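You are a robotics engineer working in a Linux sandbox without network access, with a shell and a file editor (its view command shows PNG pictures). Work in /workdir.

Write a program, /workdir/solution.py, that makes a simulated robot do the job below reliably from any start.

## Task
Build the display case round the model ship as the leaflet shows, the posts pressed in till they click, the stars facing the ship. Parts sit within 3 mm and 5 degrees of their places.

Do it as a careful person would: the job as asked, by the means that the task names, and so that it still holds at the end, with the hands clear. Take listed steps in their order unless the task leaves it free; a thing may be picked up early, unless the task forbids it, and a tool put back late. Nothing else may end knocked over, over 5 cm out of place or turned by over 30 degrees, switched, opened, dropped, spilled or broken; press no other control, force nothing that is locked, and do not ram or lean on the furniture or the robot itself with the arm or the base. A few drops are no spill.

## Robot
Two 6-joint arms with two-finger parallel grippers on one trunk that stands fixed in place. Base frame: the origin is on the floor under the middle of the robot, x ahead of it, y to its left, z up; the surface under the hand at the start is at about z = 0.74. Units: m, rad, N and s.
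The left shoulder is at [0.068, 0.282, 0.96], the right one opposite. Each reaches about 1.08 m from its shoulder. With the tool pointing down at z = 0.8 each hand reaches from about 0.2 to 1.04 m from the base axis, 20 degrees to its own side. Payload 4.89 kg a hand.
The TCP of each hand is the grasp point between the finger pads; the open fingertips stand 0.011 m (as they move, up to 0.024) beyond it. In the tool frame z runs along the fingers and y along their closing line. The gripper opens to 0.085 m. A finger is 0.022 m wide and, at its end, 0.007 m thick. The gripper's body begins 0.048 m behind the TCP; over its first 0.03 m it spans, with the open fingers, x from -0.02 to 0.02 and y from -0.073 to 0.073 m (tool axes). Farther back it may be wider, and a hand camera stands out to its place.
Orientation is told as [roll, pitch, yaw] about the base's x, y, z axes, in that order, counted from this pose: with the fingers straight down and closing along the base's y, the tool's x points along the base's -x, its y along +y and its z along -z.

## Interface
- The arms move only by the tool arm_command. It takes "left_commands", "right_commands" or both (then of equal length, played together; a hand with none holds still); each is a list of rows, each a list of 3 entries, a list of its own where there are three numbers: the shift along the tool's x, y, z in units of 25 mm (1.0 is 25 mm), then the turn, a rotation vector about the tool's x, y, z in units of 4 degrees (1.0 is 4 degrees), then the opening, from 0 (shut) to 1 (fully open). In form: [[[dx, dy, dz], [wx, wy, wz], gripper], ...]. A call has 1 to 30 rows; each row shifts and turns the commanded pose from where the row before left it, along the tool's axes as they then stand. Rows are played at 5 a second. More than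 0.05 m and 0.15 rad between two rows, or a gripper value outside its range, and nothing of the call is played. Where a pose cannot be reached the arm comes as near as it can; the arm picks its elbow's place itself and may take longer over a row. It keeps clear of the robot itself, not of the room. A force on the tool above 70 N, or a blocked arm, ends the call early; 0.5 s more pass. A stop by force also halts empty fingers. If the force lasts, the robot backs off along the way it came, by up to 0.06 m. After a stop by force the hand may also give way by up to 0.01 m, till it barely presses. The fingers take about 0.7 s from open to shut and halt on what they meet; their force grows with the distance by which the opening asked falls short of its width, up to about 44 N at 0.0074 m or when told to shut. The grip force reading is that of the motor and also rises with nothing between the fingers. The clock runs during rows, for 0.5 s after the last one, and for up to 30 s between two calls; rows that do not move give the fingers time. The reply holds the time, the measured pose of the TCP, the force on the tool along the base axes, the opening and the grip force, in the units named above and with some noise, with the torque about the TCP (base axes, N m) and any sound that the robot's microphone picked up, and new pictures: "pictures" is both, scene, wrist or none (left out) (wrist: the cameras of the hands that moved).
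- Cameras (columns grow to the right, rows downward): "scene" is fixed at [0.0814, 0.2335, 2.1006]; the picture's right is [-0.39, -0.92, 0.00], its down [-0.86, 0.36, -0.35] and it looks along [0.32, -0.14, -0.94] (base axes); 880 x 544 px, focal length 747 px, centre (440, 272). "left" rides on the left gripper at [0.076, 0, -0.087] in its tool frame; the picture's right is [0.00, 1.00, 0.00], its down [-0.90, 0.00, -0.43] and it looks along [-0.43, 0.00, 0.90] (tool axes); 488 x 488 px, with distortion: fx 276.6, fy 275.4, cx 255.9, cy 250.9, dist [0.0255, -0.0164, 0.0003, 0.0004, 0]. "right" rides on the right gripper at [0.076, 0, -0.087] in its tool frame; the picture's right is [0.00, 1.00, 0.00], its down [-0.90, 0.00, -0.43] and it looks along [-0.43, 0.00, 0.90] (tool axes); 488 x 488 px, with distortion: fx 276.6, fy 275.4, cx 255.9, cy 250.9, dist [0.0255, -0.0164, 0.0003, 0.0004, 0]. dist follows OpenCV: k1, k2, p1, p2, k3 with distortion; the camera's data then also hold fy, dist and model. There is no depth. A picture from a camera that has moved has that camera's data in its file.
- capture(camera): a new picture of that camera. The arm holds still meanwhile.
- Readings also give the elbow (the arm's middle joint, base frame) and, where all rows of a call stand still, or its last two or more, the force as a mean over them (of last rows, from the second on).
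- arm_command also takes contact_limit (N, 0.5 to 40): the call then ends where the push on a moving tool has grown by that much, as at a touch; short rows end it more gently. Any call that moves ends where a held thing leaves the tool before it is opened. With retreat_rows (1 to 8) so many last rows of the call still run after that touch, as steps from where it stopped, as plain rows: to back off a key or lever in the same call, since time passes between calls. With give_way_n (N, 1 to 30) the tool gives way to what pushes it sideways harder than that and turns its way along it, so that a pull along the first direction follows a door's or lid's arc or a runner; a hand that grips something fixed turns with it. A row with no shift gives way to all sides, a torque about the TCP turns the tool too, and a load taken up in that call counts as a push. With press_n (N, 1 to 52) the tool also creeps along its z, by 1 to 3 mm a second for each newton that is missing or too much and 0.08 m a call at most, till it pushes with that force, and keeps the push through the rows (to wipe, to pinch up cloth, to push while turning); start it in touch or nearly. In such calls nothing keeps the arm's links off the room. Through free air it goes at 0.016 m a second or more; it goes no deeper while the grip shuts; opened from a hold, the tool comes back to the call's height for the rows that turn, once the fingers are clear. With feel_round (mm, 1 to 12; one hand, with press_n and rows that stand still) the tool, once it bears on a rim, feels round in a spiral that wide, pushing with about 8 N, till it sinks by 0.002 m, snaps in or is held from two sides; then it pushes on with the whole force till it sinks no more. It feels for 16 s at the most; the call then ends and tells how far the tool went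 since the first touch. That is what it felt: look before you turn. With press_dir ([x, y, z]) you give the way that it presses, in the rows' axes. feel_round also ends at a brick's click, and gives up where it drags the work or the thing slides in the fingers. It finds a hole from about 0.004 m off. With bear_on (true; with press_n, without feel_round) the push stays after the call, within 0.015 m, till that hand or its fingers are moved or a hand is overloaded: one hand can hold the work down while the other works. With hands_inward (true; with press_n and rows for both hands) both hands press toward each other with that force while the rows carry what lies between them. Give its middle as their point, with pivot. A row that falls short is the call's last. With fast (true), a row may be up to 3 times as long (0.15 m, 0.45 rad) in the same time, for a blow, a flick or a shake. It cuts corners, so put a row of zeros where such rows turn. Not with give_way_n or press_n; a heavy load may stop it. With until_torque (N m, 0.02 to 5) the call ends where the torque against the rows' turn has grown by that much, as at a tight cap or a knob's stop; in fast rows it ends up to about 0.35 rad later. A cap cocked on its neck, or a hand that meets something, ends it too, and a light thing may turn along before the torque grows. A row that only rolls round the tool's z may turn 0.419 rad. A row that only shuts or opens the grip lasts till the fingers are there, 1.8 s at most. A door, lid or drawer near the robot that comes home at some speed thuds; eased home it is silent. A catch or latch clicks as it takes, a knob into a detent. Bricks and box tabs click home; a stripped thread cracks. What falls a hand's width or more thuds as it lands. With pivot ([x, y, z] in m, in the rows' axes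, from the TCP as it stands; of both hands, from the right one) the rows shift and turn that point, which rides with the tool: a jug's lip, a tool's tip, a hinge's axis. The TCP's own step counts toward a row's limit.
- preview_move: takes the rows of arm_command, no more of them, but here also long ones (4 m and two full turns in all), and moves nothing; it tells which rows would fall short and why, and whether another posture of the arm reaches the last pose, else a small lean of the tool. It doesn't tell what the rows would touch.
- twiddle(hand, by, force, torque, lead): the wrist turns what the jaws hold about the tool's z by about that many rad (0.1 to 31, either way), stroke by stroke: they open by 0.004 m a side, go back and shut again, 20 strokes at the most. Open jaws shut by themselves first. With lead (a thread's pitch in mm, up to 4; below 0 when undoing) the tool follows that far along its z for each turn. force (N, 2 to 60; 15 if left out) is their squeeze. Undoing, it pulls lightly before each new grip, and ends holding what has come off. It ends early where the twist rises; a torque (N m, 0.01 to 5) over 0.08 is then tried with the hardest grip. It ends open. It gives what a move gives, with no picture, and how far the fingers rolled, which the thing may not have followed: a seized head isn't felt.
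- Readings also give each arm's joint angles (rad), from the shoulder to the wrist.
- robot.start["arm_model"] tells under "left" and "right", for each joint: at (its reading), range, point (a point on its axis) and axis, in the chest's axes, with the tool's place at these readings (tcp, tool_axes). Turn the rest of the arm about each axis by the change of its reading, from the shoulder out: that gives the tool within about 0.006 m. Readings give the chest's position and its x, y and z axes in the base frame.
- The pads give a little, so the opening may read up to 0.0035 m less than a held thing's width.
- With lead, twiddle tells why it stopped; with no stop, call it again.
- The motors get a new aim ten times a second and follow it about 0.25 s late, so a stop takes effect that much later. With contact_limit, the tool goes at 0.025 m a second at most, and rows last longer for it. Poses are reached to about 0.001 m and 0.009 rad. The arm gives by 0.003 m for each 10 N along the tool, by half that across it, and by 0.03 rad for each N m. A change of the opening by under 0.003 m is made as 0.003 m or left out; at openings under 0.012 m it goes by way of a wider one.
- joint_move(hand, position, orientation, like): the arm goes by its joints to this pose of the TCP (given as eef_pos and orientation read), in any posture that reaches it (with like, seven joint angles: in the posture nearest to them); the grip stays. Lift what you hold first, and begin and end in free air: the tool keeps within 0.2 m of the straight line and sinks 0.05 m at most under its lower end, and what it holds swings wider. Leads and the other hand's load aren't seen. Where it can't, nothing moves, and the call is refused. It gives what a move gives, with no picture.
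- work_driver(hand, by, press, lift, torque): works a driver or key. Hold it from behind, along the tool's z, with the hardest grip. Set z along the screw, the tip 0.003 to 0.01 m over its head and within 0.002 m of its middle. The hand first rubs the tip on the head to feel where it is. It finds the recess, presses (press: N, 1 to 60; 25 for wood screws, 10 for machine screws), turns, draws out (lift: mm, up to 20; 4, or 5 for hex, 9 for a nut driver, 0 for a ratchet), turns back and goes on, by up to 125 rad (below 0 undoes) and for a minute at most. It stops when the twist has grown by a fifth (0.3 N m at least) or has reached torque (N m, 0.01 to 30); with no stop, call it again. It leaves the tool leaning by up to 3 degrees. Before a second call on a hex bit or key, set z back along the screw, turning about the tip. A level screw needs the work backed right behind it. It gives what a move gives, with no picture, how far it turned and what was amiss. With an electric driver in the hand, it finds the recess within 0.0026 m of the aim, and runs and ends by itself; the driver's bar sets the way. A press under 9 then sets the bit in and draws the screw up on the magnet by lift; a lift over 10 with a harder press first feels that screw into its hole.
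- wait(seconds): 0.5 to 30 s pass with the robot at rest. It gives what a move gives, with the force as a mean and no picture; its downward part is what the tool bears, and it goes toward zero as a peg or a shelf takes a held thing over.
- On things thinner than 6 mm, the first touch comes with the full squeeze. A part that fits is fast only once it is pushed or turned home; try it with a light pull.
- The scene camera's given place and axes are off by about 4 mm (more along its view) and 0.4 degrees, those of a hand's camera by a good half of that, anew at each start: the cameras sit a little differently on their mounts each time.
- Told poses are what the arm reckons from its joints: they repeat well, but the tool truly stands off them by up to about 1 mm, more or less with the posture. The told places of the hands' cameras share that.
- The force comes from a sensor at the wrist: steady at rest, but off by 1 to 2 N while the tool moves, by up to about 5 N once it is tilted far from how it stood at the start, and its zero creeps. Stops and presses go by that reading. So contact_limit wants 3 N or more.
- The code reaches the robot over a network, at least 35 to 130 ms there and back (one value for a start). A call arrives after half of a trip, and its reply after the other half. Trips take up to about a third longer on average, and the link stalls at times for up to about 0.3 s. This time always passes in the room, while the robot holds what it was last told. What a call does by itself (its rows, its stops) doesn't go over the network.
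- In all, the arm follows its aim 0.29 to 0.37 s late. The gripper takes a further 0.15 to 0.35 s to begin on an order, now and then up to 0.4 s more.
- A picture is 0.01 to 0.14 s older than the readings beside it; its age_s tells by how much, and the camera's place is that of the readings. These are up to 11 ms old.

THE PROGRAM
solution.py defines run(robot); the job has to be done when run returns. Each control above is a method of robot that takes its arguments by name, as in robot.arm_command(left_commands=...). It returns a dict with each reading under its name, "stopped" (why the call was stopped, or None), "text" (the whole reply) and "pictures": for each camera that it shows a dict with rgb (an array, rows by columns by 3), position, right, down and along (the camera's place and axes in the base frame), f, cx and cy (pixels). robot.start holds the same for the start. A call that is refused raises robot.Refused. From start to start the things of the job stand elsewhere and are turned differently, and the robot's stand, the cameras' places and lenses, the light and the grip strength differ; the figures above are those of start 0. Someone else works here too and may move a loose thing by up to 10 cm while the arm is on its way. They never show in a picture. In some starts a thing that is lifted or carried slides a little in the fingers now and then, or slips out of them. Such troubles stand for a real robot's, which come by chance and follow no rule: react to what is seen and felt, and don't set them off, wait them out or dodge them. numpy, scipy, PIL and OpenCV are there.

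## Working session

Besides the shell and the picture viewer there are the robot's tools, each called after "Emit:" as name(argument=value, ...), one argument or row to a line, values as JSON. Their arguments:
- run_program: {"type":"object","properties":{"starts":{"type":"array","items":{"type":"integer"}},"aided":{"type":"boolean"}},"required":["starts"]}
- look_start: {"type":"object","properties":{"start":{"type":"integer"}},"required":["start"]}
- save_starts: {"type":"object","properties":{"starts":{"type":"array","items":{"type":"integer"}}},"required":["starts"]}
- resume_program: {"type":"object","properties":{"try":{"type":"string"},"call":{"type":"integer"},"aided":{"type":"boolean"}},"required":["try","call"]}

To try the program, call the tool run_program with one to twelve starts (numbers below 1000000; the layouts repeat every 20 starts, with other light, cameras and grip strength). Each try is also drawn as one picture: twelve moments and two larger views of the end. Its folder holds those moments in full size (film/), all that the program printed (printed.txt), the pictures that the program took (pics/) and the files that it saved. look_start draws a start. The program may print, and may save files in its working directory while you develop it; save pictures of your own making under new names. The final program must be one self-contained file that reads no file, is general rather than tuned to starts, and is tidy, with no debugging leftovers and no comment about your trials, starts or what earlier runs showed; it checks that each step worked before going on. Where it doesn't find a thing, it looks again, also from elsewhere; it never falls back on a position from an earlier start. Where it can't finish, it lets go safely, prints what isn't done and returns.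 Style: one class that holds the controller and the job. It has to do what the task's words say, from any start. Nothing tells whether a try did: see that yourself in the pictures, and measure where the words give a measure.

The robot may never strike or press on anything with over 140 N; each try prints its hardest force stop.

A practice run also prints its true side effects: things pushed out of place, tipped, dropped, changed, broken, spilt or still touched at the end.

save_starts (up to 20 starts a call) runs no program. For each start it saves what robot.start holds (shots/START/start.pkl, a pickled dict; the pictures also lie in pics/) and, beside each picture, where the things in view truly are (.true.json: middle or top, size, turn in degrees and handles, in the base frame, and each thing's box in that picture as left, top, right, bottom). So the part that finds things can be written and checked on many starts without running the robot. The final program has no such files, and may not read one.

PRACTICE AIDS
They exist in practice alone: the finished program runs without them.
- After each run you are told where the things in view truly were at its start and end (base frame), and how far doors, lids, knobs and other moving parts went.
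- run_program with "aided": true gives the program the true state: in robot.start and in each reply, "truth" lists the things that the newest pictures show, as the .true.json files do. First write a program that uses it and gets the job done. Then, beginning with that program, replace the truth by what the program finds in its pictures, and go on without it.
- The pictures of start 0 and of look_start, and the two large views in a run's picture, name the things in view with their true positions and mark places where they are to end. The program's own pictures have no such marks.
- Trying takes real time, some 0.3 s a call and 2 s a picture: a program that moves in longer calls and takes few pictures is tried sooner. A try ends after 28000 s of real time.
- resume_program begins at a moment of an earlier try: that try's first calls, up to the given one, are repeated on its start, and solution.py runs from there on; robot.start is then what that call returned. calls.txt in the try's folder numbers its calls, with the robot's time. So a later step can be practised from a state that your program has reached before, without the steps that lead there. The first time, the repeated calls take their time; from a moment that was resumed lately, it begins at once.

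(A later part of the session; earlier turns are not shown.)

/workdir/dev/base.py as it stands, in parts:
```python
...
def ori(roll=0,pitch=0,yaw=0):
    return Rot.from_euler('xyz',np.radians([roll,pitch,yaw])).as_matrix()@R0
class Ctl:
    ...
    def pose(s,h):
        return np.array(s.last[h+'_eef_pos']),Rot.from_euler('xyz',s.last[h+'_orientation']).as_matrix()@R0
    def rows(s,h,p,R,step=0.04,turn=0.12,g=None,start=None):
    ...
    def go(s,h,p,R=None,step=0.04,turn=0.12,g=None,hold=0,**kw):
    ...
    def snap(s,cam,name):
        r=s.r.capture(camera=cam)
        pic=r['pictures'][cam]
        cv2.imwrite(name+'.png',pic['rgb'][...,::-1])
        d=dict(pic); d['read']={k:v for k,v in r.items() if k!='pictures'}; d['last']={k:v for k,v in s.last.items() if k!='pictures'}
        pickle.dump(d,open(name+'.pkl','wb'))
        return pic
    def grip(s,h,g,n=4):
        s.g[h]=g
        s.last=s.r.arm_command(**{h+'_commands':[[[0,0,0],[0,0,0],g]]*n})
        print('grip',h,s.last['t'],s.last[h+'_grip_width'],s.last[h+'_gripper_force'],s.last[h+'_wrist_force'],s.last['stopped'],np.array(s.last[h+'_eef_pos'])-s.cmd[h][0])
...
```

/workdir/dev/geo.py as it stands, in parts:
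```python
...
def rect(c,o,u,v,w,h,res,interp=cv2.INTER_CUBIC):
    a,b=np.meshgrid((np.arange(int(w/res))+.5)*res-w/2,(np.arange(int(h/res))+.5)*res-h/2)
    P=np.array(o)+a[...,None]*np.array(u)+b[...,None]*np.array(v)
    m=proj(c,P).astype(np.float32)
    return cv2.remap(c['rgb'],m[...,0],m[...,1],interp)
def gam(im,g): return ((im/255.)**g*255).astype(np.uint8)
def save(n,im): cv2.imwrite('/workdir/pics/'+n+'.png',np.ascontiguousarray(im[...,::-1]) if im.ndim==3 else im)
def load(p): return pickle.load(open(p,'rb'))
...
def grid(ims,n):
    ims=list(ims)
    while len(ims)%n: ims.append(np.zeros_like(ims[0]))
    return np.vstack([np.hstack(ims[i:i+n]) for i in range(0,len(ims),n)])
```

```bash
cd /workdir/dev; grep -A3 -E "^grip right|TRUE" ../runs/004_start0/printed.txt | cut -c1-200 | head -30; cat >> geo.py <<'EOF'
def zoom(im,f): return cv2.resize(im,None,fx=f,fy=f,interpolation=cv2.INTER_CUBIC)
def show(d,names,f=1.3,g=0.7,n=3,out='a'):
    save(out,grid([zoom(gam(load(f'{d}/{k}.pkl')['rgb'][::-1,::-1],g),f) for k in names],n))
EOF
python3 -c "
from geo import *
d='/workdir/runs/004_start0'
show(d,['pl0','pl1','pl2','pl3','pl4','pl_front'],g=0.55)
show(d,['post_top','post_pre','post_held1','post_side0','post_side1','post_held0'],out='b')
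show(d,['ship1','ship2','ship3','ship4','ship_side','ship_under'],out='c')
"
```

```text
grip right 38.6 0.0161 43.6 [-0.2, 0.4, 0.9] None [-1.e-04 -4.e-04 -2.e-04]
right t 40.8 to [ 0.528 -0.165  0.865] err mm [ 0.  -0.5  0.4] deg [0.   0.   0.17] F [0.2, 0.4, -0.9] w 0.0161 43.8
right t 42.1 to [ 0.528 -0.165  0.95 ] err mm [-0.3 -0.3 -0.2] deg [0.   0.   0.17] F [0.0, 0.1, -1.0] w 0.0161 43.9
  TRUE {'name': 'corner post', 'centre': [0.527, -0.165, 0.914], 'size': [0.016, 0.016, 0.113], 'yaw': -90.0, 'tilt': 0, 'foot_top_z': [0.857, 0.97]}
  TRUE {'name': 'corner post', 'centre': [0.528, -0.225, 0.808], 'size': [0.016, 0.016, 0.113], 'yaw': -90.0, 'tilt': 0, 'foot_top_z': [0.752, 0.865]}
  TRUE {'name': 'corner post', 'centre': [0.528, -0.285, 0.808], 'size': [0.016, 0.016, 0.113], 'yaw': -90.0, 'tilt': 0, 'foot_top_z': [0.752, 0.865]}
  TRUE {'name': 'corner post', 'centre': [0.528, -0.345, 0.808], 'size': [0.016, 0.016, 0.113], 'yaw': -90.0, 'tilt': 0, 'foot_top_z': [0.752, 0.865]}
right t 44.2 to [ 0.5  -0.05  1.05] err mm [-0.4 -0.3 -0.3] deg [-0.11 -0.    0.17] F [-0.2, 0.4, -0.5] w 0.0161 43.4
left t 48.1 to [0.5    0.1367 1.0023] err mm [0.6 0.1 0.4] deg [-0.33 -0.11  0.07] F [-0.4, -1.4, 0.2] w 0.0853 0.1
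left t 50.0 to [ 0.5    -0.0033  0.9823] err mm [-0.2 -0.1  0.1] deg [-0.1   0.   -0.01] F [-0.4, -1.2, -0.1] w 0.0853 0.1
--
  TRUE {'name': 'corner post', 'centre': [0.499, -0.05, 1.014], 'size': [0.016, 0.016, 0.113], 'yaw': -90.0, 'tilt': 0, 'foot_top_z': [0.957, 1.07]}
  TRUE {'name': 'corner post', 'centre': [0.528, -0.225, 0.808], 'size': [0.016, 0.016, 0.113], 'yaw': -90.0, 'tilt': 0, 'foot_top_z': [0.752, 0.865]}
  TRUE {'name': 'corner post', 'centre': [0.528, -0.285, 0.808], 'size': [0.016, 0.016, 0.113], 'yaw': -90.0, 'tilt': 0, 'foot_top_z': [0.752, 0.865]}
  TRUE {'name': 'corner post', 'centre': [0.528, -0.345, 0.808], 'size': [0.016, 0.016, 0.113], 'yaw': -90.0, 'tilt': 0, 'foot_top_z': [0.752, 0.865]}
left t 53.4 to [0.5    0.1367 1.0023] err mm [ 0.2  0.1 -0.2] deg [-0.28 -0.06  0.2 ] F [-0.7, -1.6, 0.1] w 0.0853 0.1
left t 57.3 to [0.5  0.35 1.  ] err mm [ 0.   0.2 -0.4] deg [ 0.    0.   -0.11] F [0.0, -0.4, 0.5] w 0.0853 0.0
right t 58.8 to [ 0.528 -0.165  0.95 ] err mm [-0.3 -0.5 -0.3] deg [0.   0.   0.17] F [-0.2, 0.7, -0.8] w 0.0161 43.9
--
grip right 63.7 0.0381 0.0 [0.1, 0.2, 0.4] None [ 0.0002 -0.0005  0.0003]
right t 65.0 to [ 0.528 -0.165  0.95 ] err mm [ 0.1 -0.3  0.4] deg [ 0.   -0.11  0.17] F [-0.1, 0.1, -0.5] w 0.0381 0.1
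right t 66.5 to [ 0.5 -0.3  1. ] err mm [-0.2 -0.1  0.3] deg [ 0.34 -0.29  0.23] F [-0.2, 0.3, -0.1] w 0.0849 0.0
left t 68.5 to [0.516 0.368 0.85 ] err mm [ 0.  -0.1 -0.4] deg [ 0.12 -0.11 -0.14] F [0.2, 0.0, 0.0] w 0.0384 0.1
--
  TRUE {'name': 'model ship', 'centre': [0.505, 0.368, 0.928], 'size': [0.096, 0.08, 0.03], 'yaw': -177.0, 'tilt': 0, 'foot_top_z': [0.913, 0.944]}
left t 79.7 to [0.5 0.1 1. ] err mm [-0.1 -0.2 -0.8] deg [0.   0.   0.17] F [-0.3, -0.3, -0.1] w 0.0155 44.1
right t 83.6 to [ 0.5    -0.0867  1.0023] err mm [-0.1  0.6  0.6] deg [ 0.1  -0.2   0.35] F [-1.8, -0.5, 0.5] w 0.0849 0.1
right t 85.5 to [0.5    0.0433 1.0023] err mm [-1.1  0.4  1.6] deg [-0.01 -0.2   0.35] F [-1.7, -0.6, 0.5] w 0.0849 0.0
--
  TRUE {'name': 'model ship', 'centre': [0.49, 0.078, 0.998], 'size': [0.096, 0.08, 0.03], 'yaw': 180.0, 'tilt': 85, 'foot_top_z': [0.957, 1.039]}
```

View /workdir/pics/a.png

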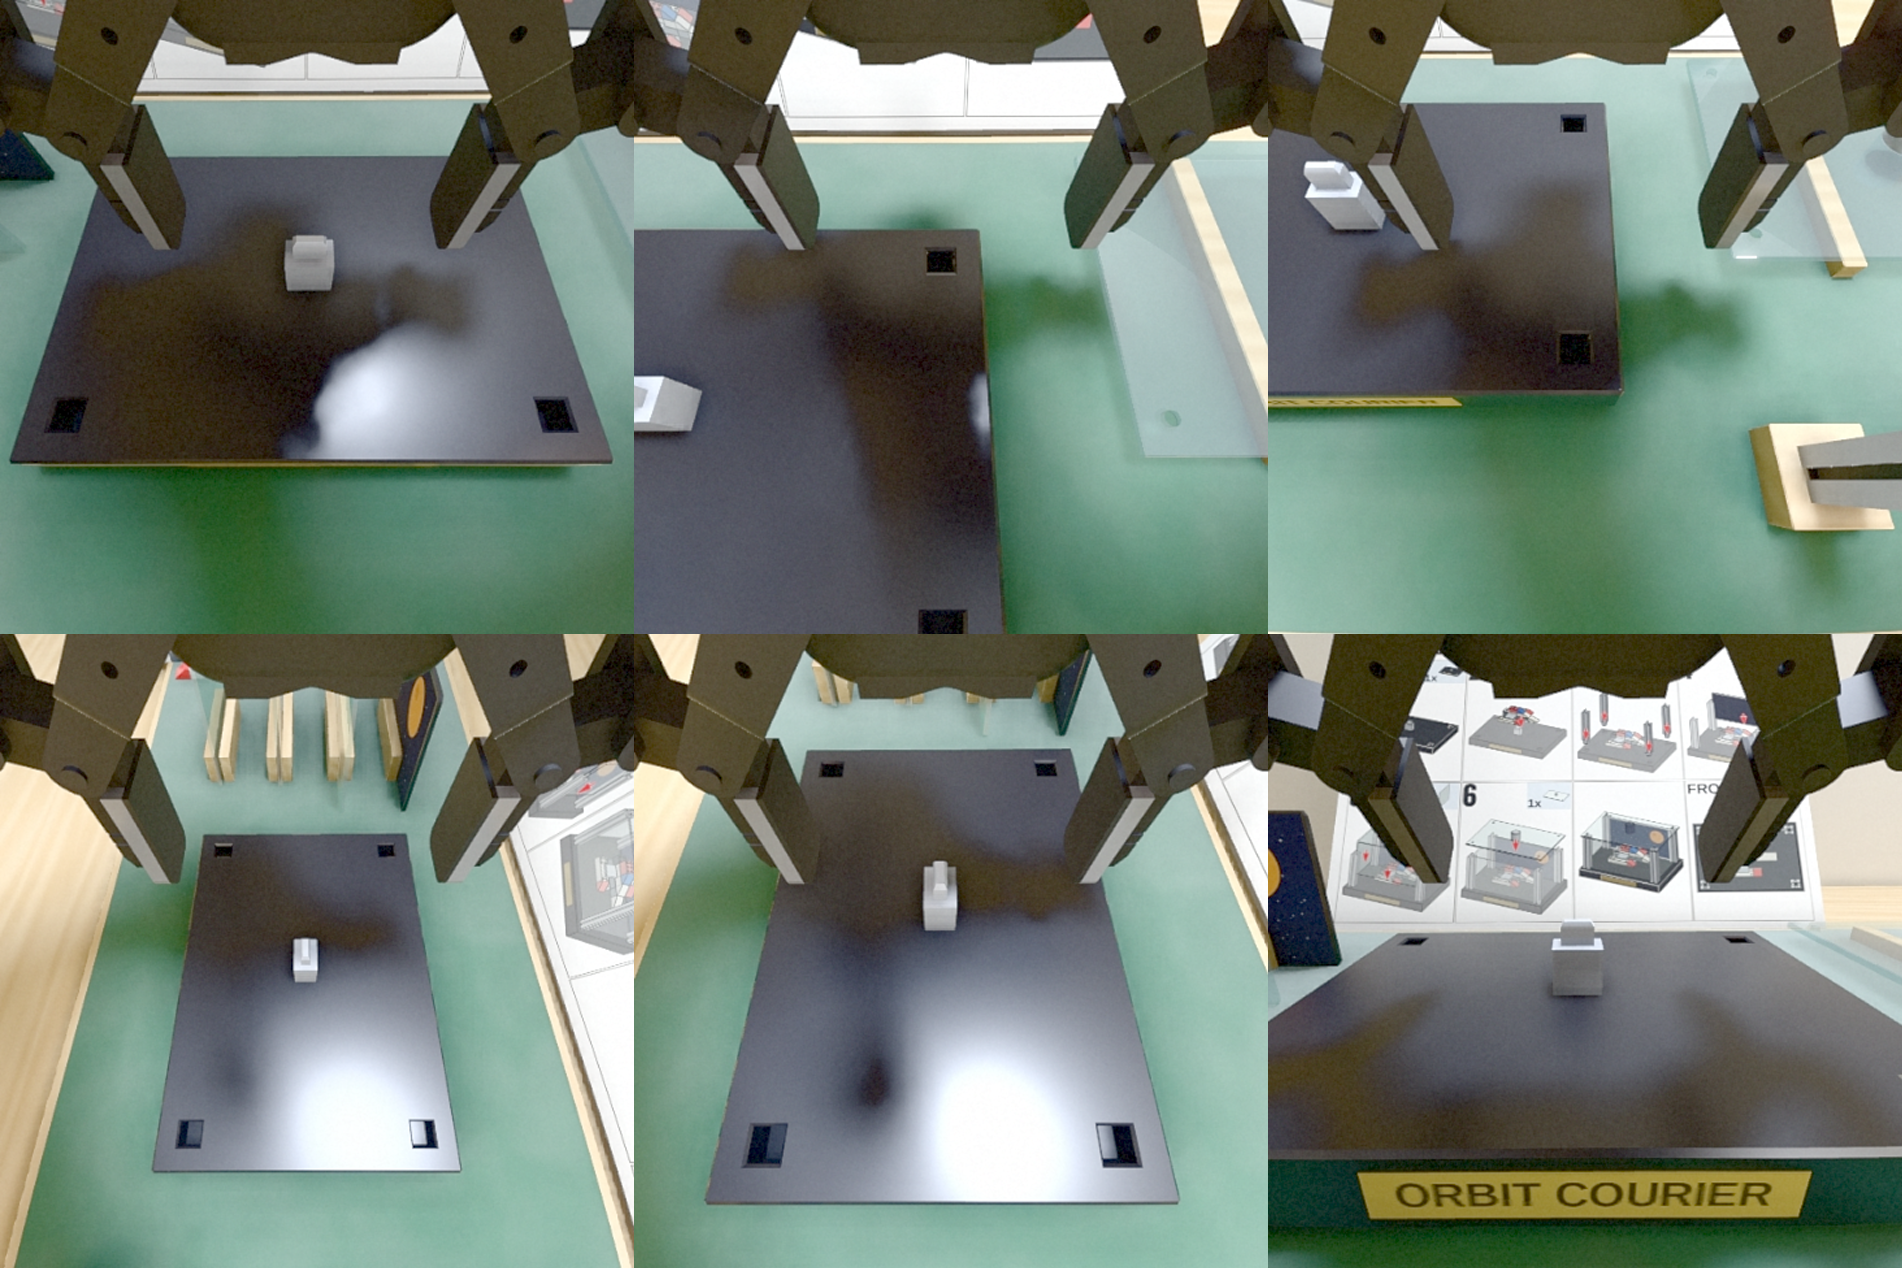

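View /workdir/pics/b.png

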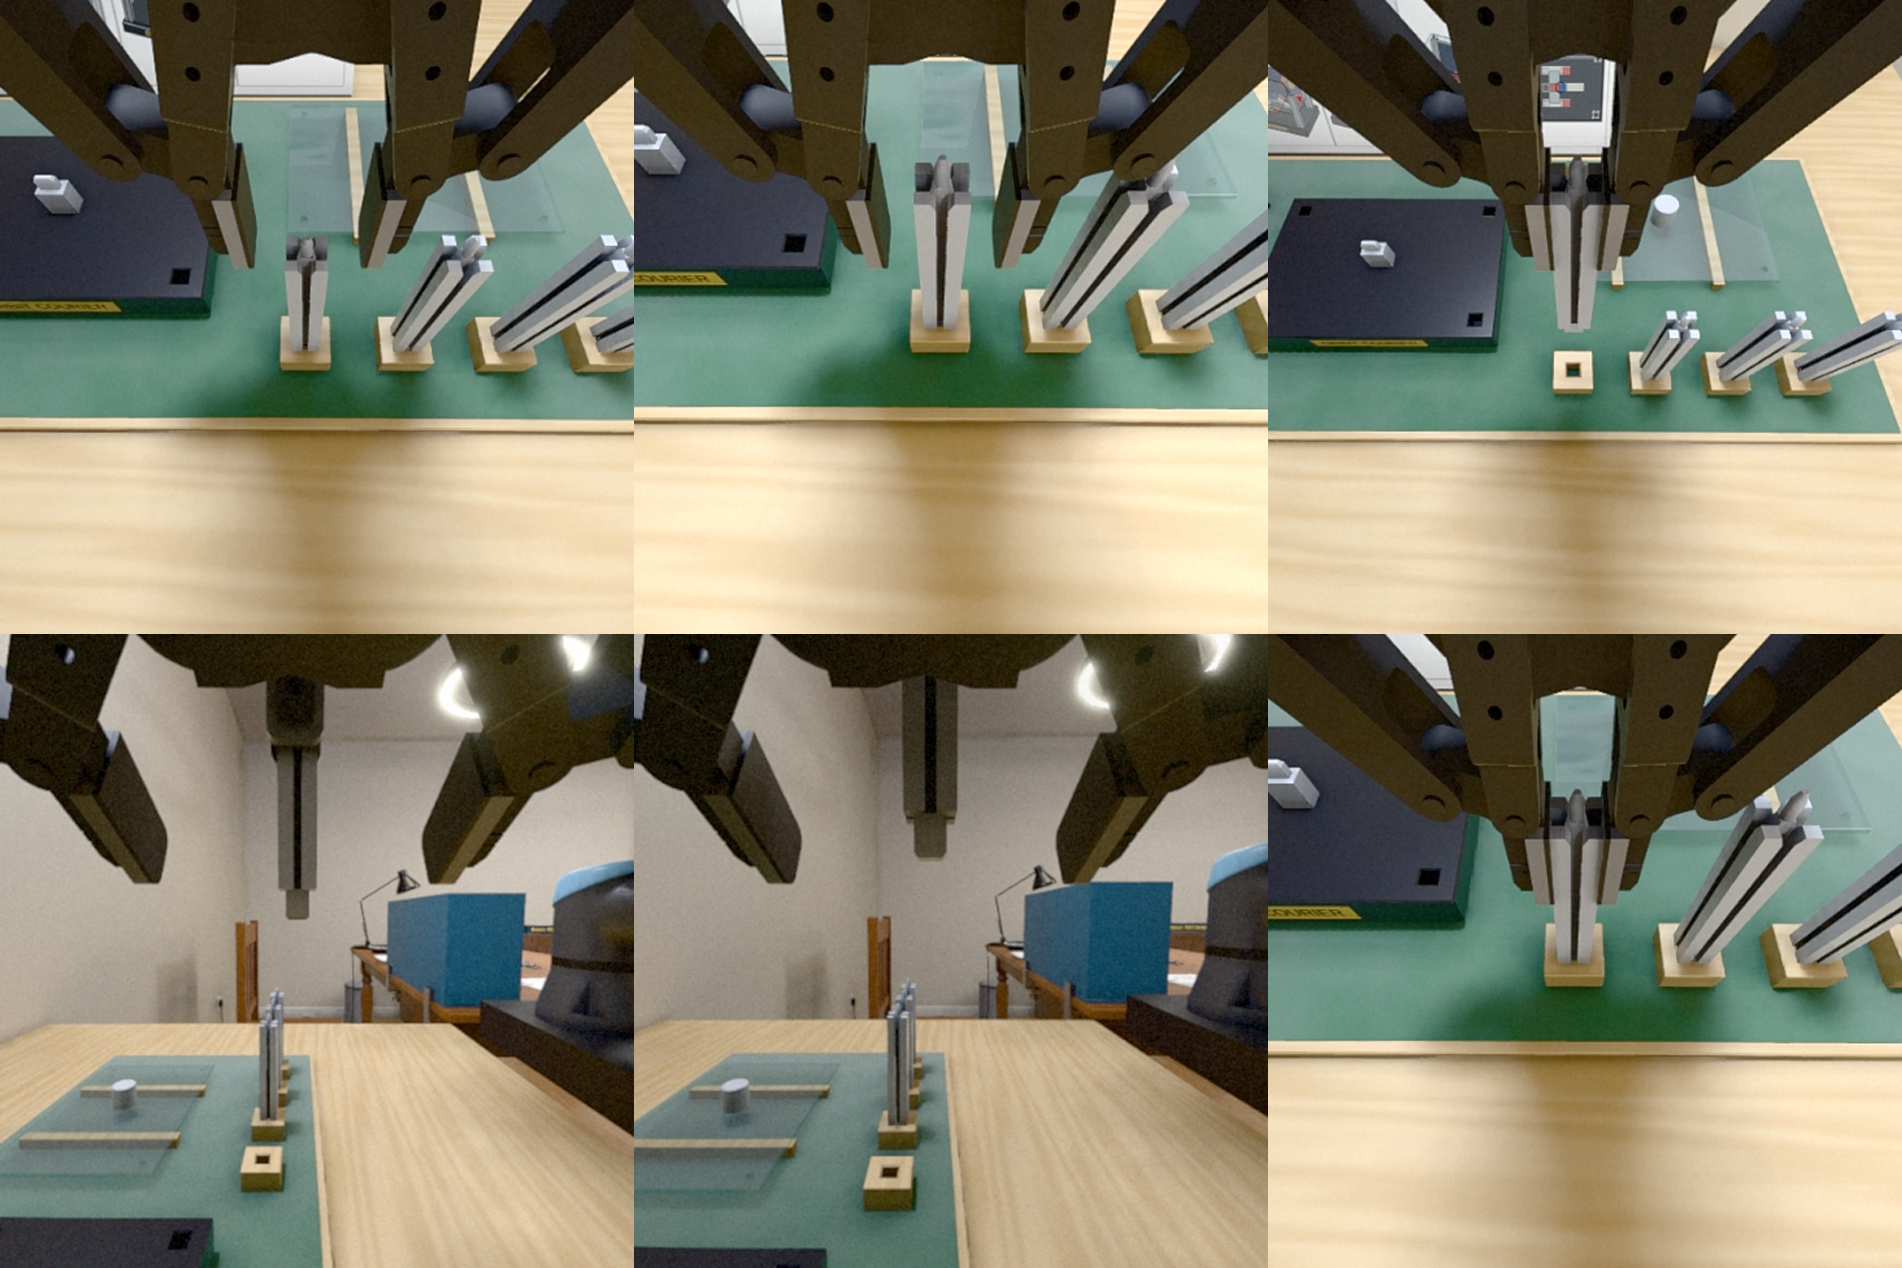

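View /workdir/pics/c.png

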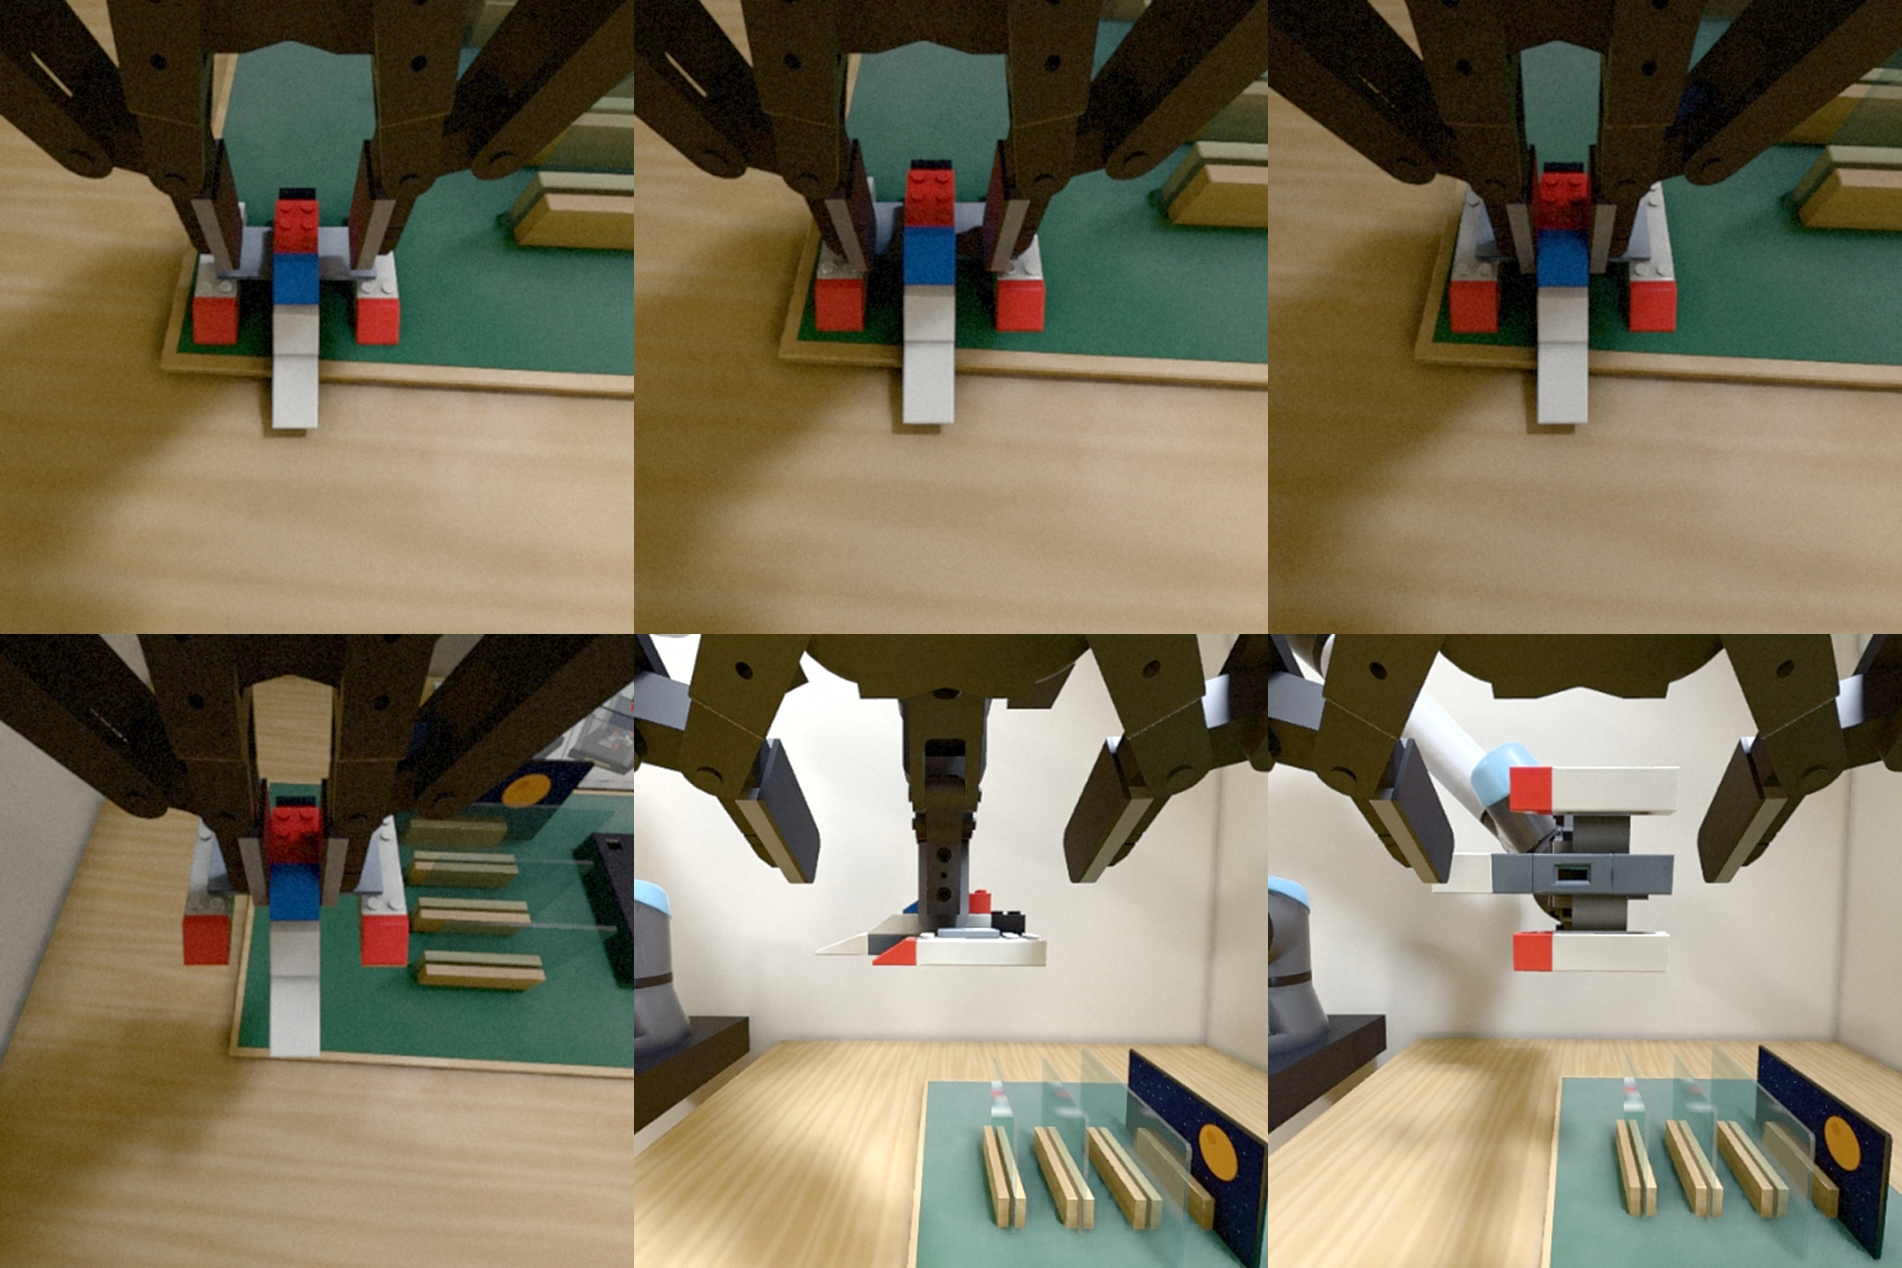

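```bash
cd /workdir/dev; cat >> geo.py <<'EOF'
def ruled(c,o,u,v,w,h,res,g=0.7,step=0.01):
    im=np.ascontiguousarray(gam(rect(c,o,u,v,w,h,res),g)); H,W=im.shape[:2]; ov=im.copy()
    for k in range(-60,61):
        x=int(round((k*step+w/2)/res-.5)); y=int(round((k*step+h/2)/res-.5))
        if 0<=x<W:
            cv2.line(ov,(x,0),(x,H),(255,0,255),1); cv2.putText(im,f'{k*step*1000:.0f}',(x+2,12),0,0.4,(255,255,0),1)
        if 0<=y<H:
            cv2.line(ov,(0,y),(W,y),(255,0,255),1); cv2.putText(im,f'{k*step*1000:.0f}',(2,y-2),0,0.4,(255,255,0),1)
    return cv2.addWeighted(im,0.75,ov,0.25,0)
EOF
python3 -c "
from geo import *
d='/workdir/runs/004_start0/'
L=lambda n:load(d+n+'.pkl')
# ship underside
a=np.radians(85); n=np.array([0,-np.sin(a),-np.cos(a)]); up=np.array([0,-np.cos(a),np.sin(a)])
ctr=np.array([0.4895,0.078,0.998])
i1=ruled(L('ship_under'),ctr+n*0.0152,[1,0,0],-up,0.11,0.09,0.000125,1.0)
i2=ruled(L('ship_side'),[0.4895,0.1-0.008,0.978],[1,0,0],[0,0,-1],0.11,0.045,0.000125,0.7)
i3=ruled(L('ship_side'),[0.4895,0.1-0.04,0.978],[1,0,0],[0,0,-1],0.11,0.045,0.000125,0.7)
i4=ruled(L('pl_front'),[0.623-0.006,0,0.785],[0,-1,0],[0,0,-1],0.04,0.045,0.000125,0.7,0.005)
i5=ruled(L('post_side1'),[0.4995,-0.05+0.005,0.97],[-1,0,0],[0,0,-1],0.035,0.045,0.000125,0.7,0.005)
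i6=ruled(L('pl_front'),[0.623-0.072,0.0,0.76],[0,-1,0],[0,0,-1],0.035,0.045,0.000125,0.7,0.005)
i7=ruled(L('post_pre'),[0.528-0.008,-0.165,0.855],[0,-1,0],[0,0,-1],0.035,0.045,0.000125,0.7,0.005)
i8=ruled(L('post_pre'),[0.528,-0.165,0.855],[0,-1,0],[0,0,-1],0.035,0.045,0.000125,0.7,0.005)
i9=ruled(L('post_top'),[0.528,-0.225,0.854],[0,-1,0],[-1,0,0],0.04,0.045,0.000125,0.7,0.005)
def pad(im,W): return np.pad(im,((0,0),(0,max(0,W-im.shape[1])),(0,0)))[:,:W]
save('a',np.vstack([np.hstack([i1,np.vstack([i2,i3])]),pad(np.hstack([i4,i5,i6,i7,i8,i9]),1760)]))
save('b',np.hstack([ruled(L(k),[0.623,0,0.769],[-1,0,0],[0,1,0],0.16,0.22,0.0002,0.55) for k in ['pl3','pl4']]))
"
```

```text
(no output)
```

View /workdir/pics/a.png

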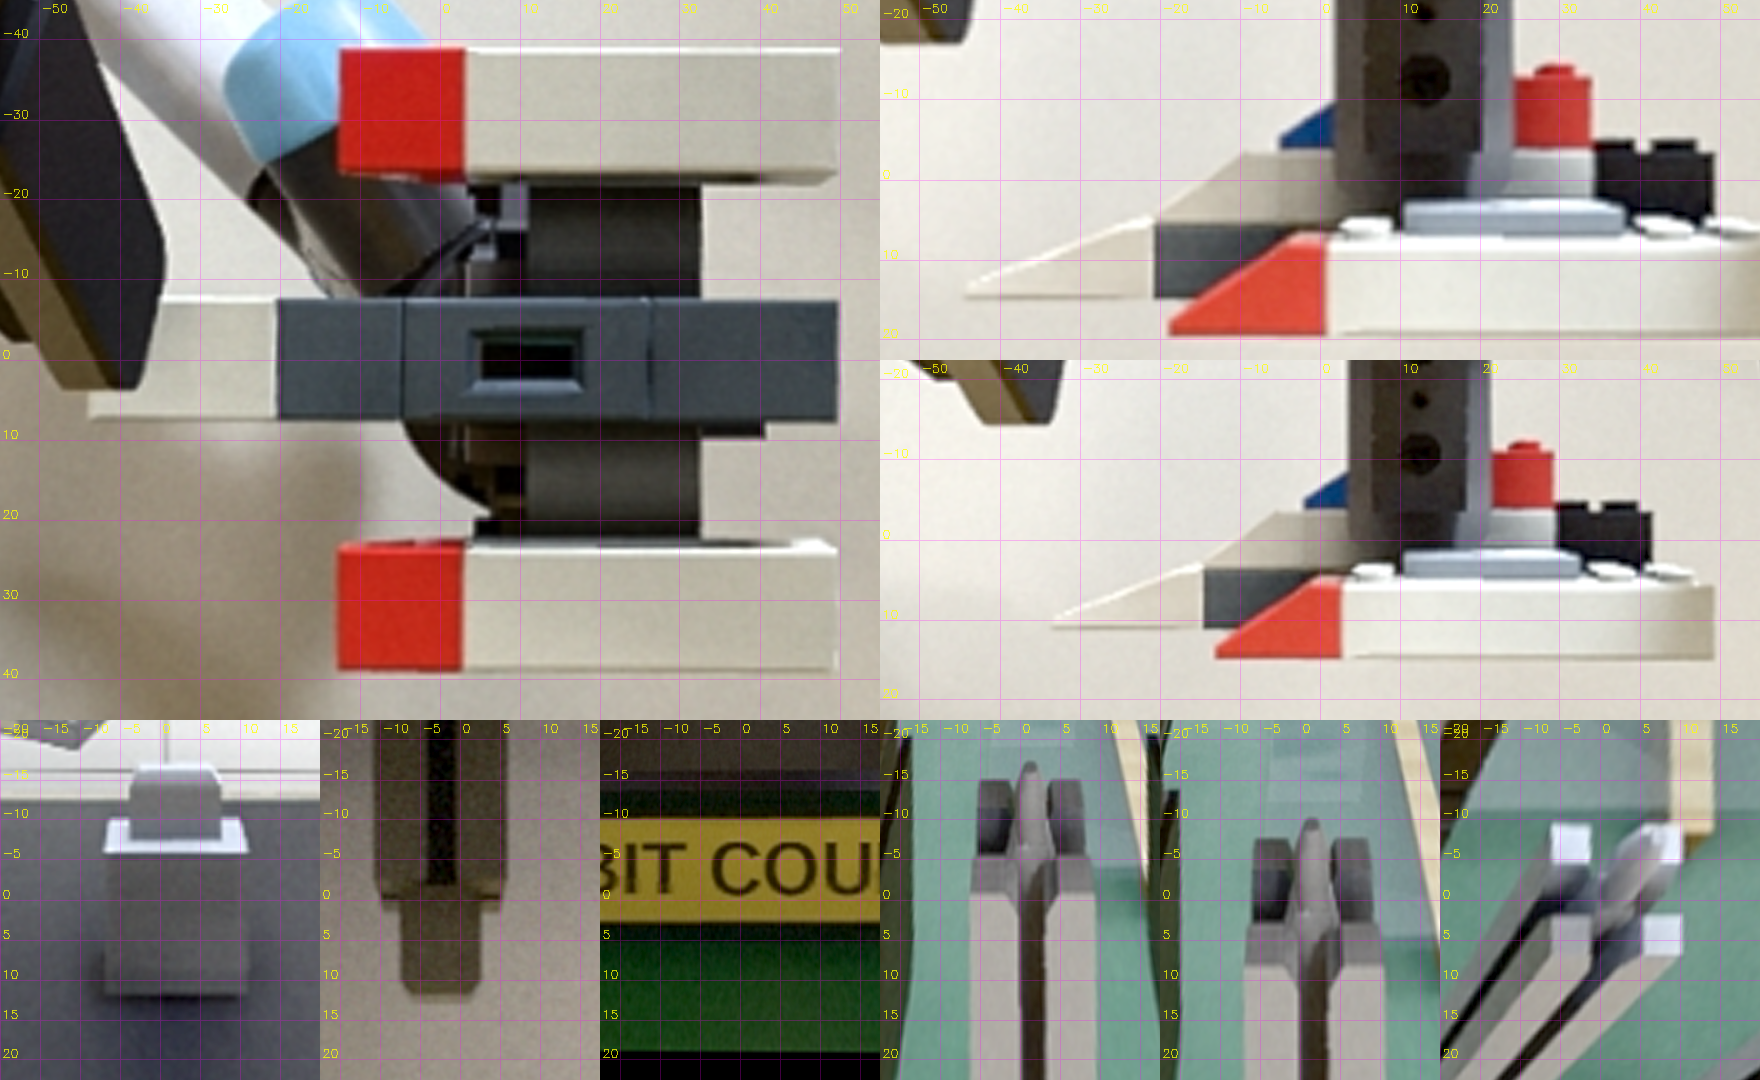

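View /workdir/pics/b.png

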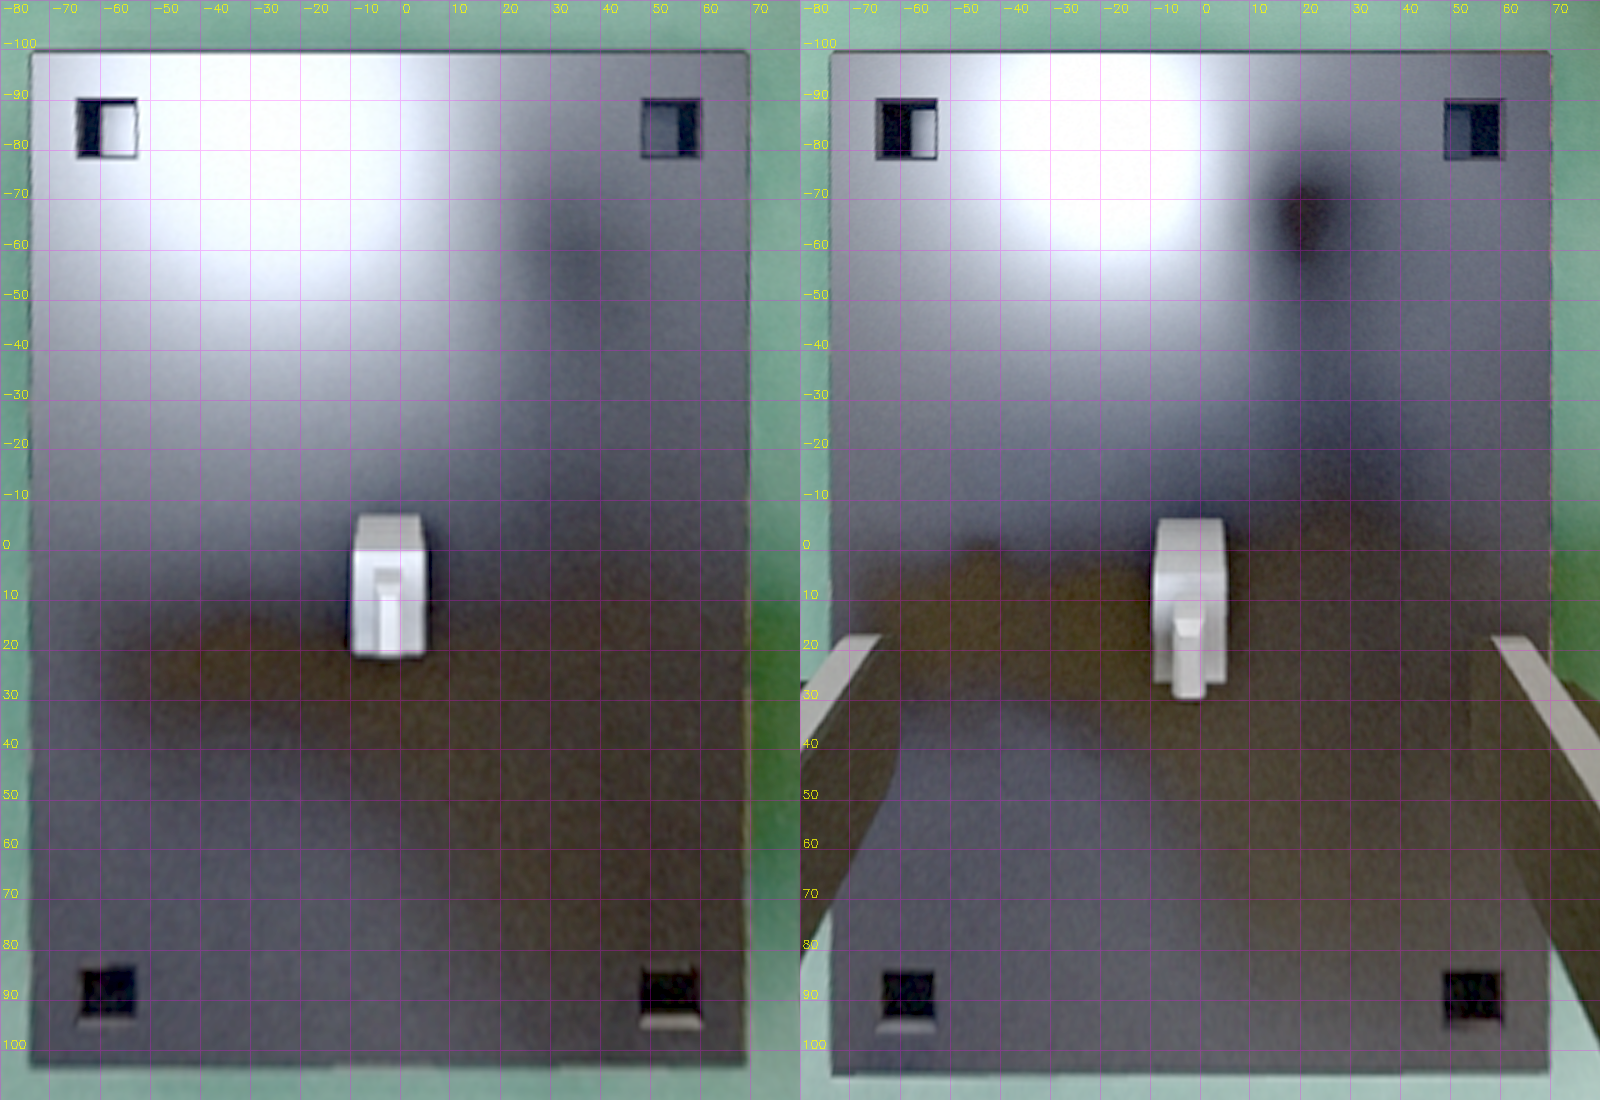

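```bash
cd /workdir && cat >> dev/base.py <<'EOF'
def rvec(R): return Rot.from_matrix(R).as_rotvec()
def servo(c,h,p,R,pt=np.zeros(3),n=4,tol=0.0002):
    # make tool point pt reach p
    for i in range(n):
        pm,Rm=c.pose(h)
        dp=np.array(p)-(pm+Rm@pt); dr=rvec(R@Rm.T)
        print('   servo',i,np.round(dp*1000,2),np.round(np.degrees(dr),2))
        if np.linalg.norm(dp)<tol and np.linalg.norm(dr)<0.003: break
        pc,Rc=c.cmd[h]; Rn=Rot.from_rotvec(dr).as_matrix()@Rc
        pn=pc+Rc@pt+dp-Rn@pt
        c.last=c.r.arm_command(**{h+'_commands':c.rows(h,pn,Rn)}); c.cmd[h]=(pn,Rn)
def T(c,name,near=None):
    L=[t for t in c.last['truth'] if t['name']==name]
    if near is not None: L.sort(key=lambda t:np.linalg.norm(np.array(t['centre'][:2])-near[:2]))
    return L[0]
def extra(c):
    return [l for l in c.last['text'].split('\n') if not l.startswith(('left_','right_','chest','t:'))]
EOF
cat > dev/e3.py <<'EOF'
def run(robot):
    c=Ctl(robot); R=ori()
    park={'left':[0.45,0.42,1.05],'right':[0.45,-0.42,1.05]}
    c.go('left',park['left']); c.go('right',park['right'])
    c.last['truth']=robot.capture(camera='scene')['truth']
    P=np.array(T(c,'black plinth')['centre']); P[2]=0.773
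    def rep(name,near=None):
        t=T(c,name,near); print('  TRUE',name,t['centre'],t['yaw'],t['tilt'],t['foot_top_z'],extra(c))
    # ship
    t=T(c,'model ship'); a=np.radians(t['yaw']); d=np.array([np.cos(a),np.sin(a),0])
    g=np.array(t['centre'])-0.009*d; g[2]=t['foot_top_z'][0]+0.0385
    Rs=ori(0,0,(t['yaw']+360)%360-180)
    c.go('left',g+[0,0,0.12],Rs,g=0.4); c.go('left',g+[0,0,0.01],Rs); servo(c,'left',g+[0,0,0.01],Rs)
    c.go('left',c.cmd['left'][0]-[0,0,0.01],step=0.005,contact_limit=5); c.grip('left',0,1); rep('model ship')
    c.go('left',g+[0,0,0.12],Rs); rep('model ship')
    Rs=ori(0,0,90); p=P+[0,0,0.018+0.0385]
    c.go('left',p+[0,0,0.07],Rs); c.go('left',p+[0,0,0.014],Rs); servo(c,'left',p+[0,0,0.014],Rs); rep('model ship'); c.snap('left','ship_over')
    c.go('left',c.cmd['left'][0]-[0,0,0.02],step=0.002,contact_limit=8); rep('model ship')
    c.last=robot.arm_command(left_commands=[[[0,0,0],[0,0,0],0]]*10,press_n=15); c.cmd['left']=c.pose('left'); print(c.pose('left')[0],c.last['left_wrist_force']); rep('model ship')
    c.grip('left',0.4); c.go('left',p+[0,0,0.1]); rep('model ship'); c.snap('left','ship_done')
    c.go('left',park['left'],R)
    h='right'
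    for k,(sx,sy) in enumerate([(1,1),(1,-1),(-1,1),(-1,-1)]):
        g=P+[-0.095,-0.165-0.06*k,0]; g[2]=0.845
        c.go(h,g+[0,0,0.08],R,g=0.4); c.go(h,g,R); servo(c,h,g,R); c.grip(h,0,1); rep('corner post',g)
        c.go(h,g+[0,0,0.02],R,step=0.01); c.go(h,g+[0,0,0.14],R)
        s=P+[sx*0.056,sy*0.086,0]; pt=np.array([0,0,0.093])
        c.go(h,s+[0,0,0.093+0.12],R); c.go(h,s+[0,0,0.093+0.003],R); servo(c,h,s+[0,0,0.003],R,pt); rep('corner post',s); c.snap(h,f'post_over{k}')
        c.go(h,c.cmd[h][0]-[0,0,0.02],step=0.002,contact_limit=6); rep('corner post',s)
        for f in (10,15,20,25,30,35,40,45):
            c.last=robot.arm_command(right_commands=[[[0,0,0],[0,0,0],0]]*5,press_n=f); c.cmd[h]=c.pose(h); print(f,c.last['t'],c.pose(h)[0],c.last[h+'_wrist_force']); rep('corner post',s)
            if 'click' in c.last['text']: break
        c.grip(h,0.4); c.go(h,s+[0,0,0.2],R); rep('corner post',s)
    c.snap(h,'posts_done')
    c.go(h,park[h],R)
    h='left'
    for k,(name,dx,tx,ty,yaw) in enumerate([('starry panel',0.08,0.056,0,-90),('long clear panel',0.03,-0.056,0,-90),('short clear panel',-0.02,0,-0.086,0),('short clear panel',-0.07,0,0.086,0)]):
        g=P+[dx,0.225,0]; g[2]=0.839; Rg=ori(0,0,-90)
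        c.go(h,g+[0,0,0.16],Rg,g=0.25); c.go(h,g+[0,0,0.04],Rg); c.snap(h,f'panel_pre{k}'); c.go(h,g,Rg); servo(c,h,g,Rg); c.grip(h,0,1); rep(name,g)
        c.go(h,g+[0,0,0.02],step=0.01); c.go(h,g+[0,0,0.15],Rg); c.snap(h,f'panel_held{k}')
        Rg=ori(0,0,yaw); s=P+[tx,ty,0.09]; pt=np.array([0,0,0.09])
        c.go(h,s+[0,0,0.125],Rg); c.go(h,s+[0,0,0.105],Rg); servo(c,h,s+[0,0,0.015],Rg,pt); rep(name,s); c.snap(h,f'panel_over{k}')
        for dz in (0.025,0.04,0.05):
            c.go(h,c.cmd[h][0]-[0,0,dz],step=0.004,contact_limit=6); rep(name,s)
            if c.last['stopped']: break
        c.grip(h,0.25); c.go(h,s+[0,0,0.12],Rg); rep(name,s)
    c.snap(h,'panels_done')
    c.go(h,park[h],R)
    h='right'; g=P+[0.055,-0.25,0]; g[2]=0.789
    c.go(h,g+[0,0,0.2],R,g=0.5); c.go(h,g+[0,0,0.04],R); c.snap(h,'cover_pre'); c.go(h,g,R); servo(c,h,g,R); c.grip(h,0,1); rep('clear cover')
    c.go(h,g+[0,0,0.16],R); c.snap(h,'cover_held')
    s=P+[0,0,0.091+0.03]
    c.go(h,s+[0,0,0.05],R); c.go(h,s+[0,0,0.014],R); servo(c,h,s+[0,0,0.014],R); rep('clear cover'); c.snap(h,'cover_over')
    c.go(h,c.cmd[h][0]-[0,0,0.02],step=0.002,contact_limit=6); rep('clear cover')
    c.grip(h,0.5); c.go(h,s+[0,0,0.08],R); rep('clear cover'); c.snap(h,'cover_done')
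    c.go(h,park[h],R)
EOF
cat dev/base.py dev/e3.py > solution.py
```

```text
(no output)
```

Emit:
run_program(
  starts=[0],
  aided=true,
)

```text
start 0: the program crashed; ended at 4 s after 3 calls; force stops 0; side effects: none; picture: runs/005_start0/film.png
truly, at the start (base frame, m): model ship middle [0.506, 0.368, 0.764], turned -177.0 degrees; short clear panel middle [0.553, 0.225, 0.794], turned -90.0 degrees; short clear panel middle [0.603, 0.225, 0.794], turned -90.0 degrees; long clear panel middle [0.653, 0.225, 0.794], turned -90.0 degrees; starry panel middle [0.703, 0.225, 0.794], turned -90.0 degrees; clear cover middle [0.678, -0.25, 0.772], turned -90.0 degrees; corner post middle [0.528, -0.165, 0.808], turned -90.0 degrees; corner post middle [0.528, -0.225, 0.808], turned -90.0 degrees; corner post middle [0.528, -0.285, 0.808], turned -90.0 degrees; corner post middle [0.528, -0.345, 0.808], turned -90.0 degrees; black plinth middle [0.623, 0.0, 0.774], turned -90.0 degrees; project board middle [0.628, 0.0, 0.756], turned -90.0 degrees; leaflet middle [0.883, 0.0, 0.873], turned -90.0 degrees
truly, at the end (base frame, m): model ship middle [0.506, 0.368, 0.764], turned -177.0 degrees; short clear panel middle [0.553, 0.225, 0.794], turned -90.0 degrees; short clear panel middle [0.603, 0.225, 0.794], turned -90.0 degrees; long clear panel middle [0.653, 0.225, 0.794], turned -90.0 degrees; starry panel middle [0.703, 0.225, 0.794], turned -90.0 degrees; clear cover middle [0.678, -0.25, 0.772], turned -90.0 degrees; corner post middle [0.528, -0.165, 0.808], turned -90.0 degrees; corner post middle [0.528, -0.225, 0.808], turned -90.0 degrees; corner post middle [0.528, -0.285, 0.808], turned -90.0 degrees; corner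 post middle [0.528, -0.345, 0.808], turned -90.0 degrees
left t 1.7 to [0.45 0.42 1.05] err mm [ 0.2  0.2 -0.5] deg [-0.17 -0.17 -0.  ] F [0.2, -0.2, 0.0] w 0.0853 0.1
right t 4.2 to [ 0.45 -0.42  1.05] err mm [-0.4  0.2 -0.6] deg [ 0.29 -0.17 -0.  ] F [0.1, 0.2, 0.0] w 0.0853 0.1
Traceback (most recent call last):
  File "solution.py", line 75, in run
    P=np.array(T(c,'black plinth')['centre']); P[2]=0.773
               ~^^^^^^^^^^^^^^^^^^
  File "solution.py", line 67, in T
    return L[0]
           ~^^^
IndexError: list index out of range
```

```bash
cd /workdir; cut -c1-260 runs/005_start0/printed.txt | head -150
```

```text
left t 1.7 to [0.45 0.42 1.05] err mm [ 0.2  0.2 -0.5] deg [-0.17 -0.17 -0.  ] F [0.2, -0.2, 0.0] w 0.0853 0.1
right t 4.2 to [ 0.45 -0.42  1.05] err mm [-0.4  0.2 -0.6] deg [ 0.29 -0.17 -0.  ] F [0.1, 0.2, 0.0] w 0.0853 0.1
Traceback (most recent call last):
  File "solution.py", line 75, in run
    P=np.array(T(c,'black plinth')['centre']); P[2]=0.773
               ~^^^^^^^^^^^^^^^^^^
  File "solution.py", line 67, in T
    return L[0]
           ~^^^
IndexError: list index out of range
```

```bash
cd /workdir; ls runs/005_start0/pics; python3 - <<'EOF'
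import re
s=open('dev/e3.py').read()
s=s.replace("    c.last['truth']=robot.capture(camera='scene')['truth']\n","    c.last['truth']=robot.start['truth']\n")
s=s.replace("        t=T(c,name,near); print(","        t=T(c,name,near)\n        if t is None: print('  not listed',extra(c)); return\n        print(")
open('dev/e3.py','w').write(s)
s=open('dev/base.py').read()
s=s.replace("    return L[0]\n","    return L[0] if L else None\n")
open('dev/base.py','w').write(s)
EOF
cat dev/base.py dev/e3.py > solution.py
```

```text
000_left.json
000_left.png
000_right.json
000_right.png
000_scene.json
000_scene.png
003_scene.json
003_scene.png
```

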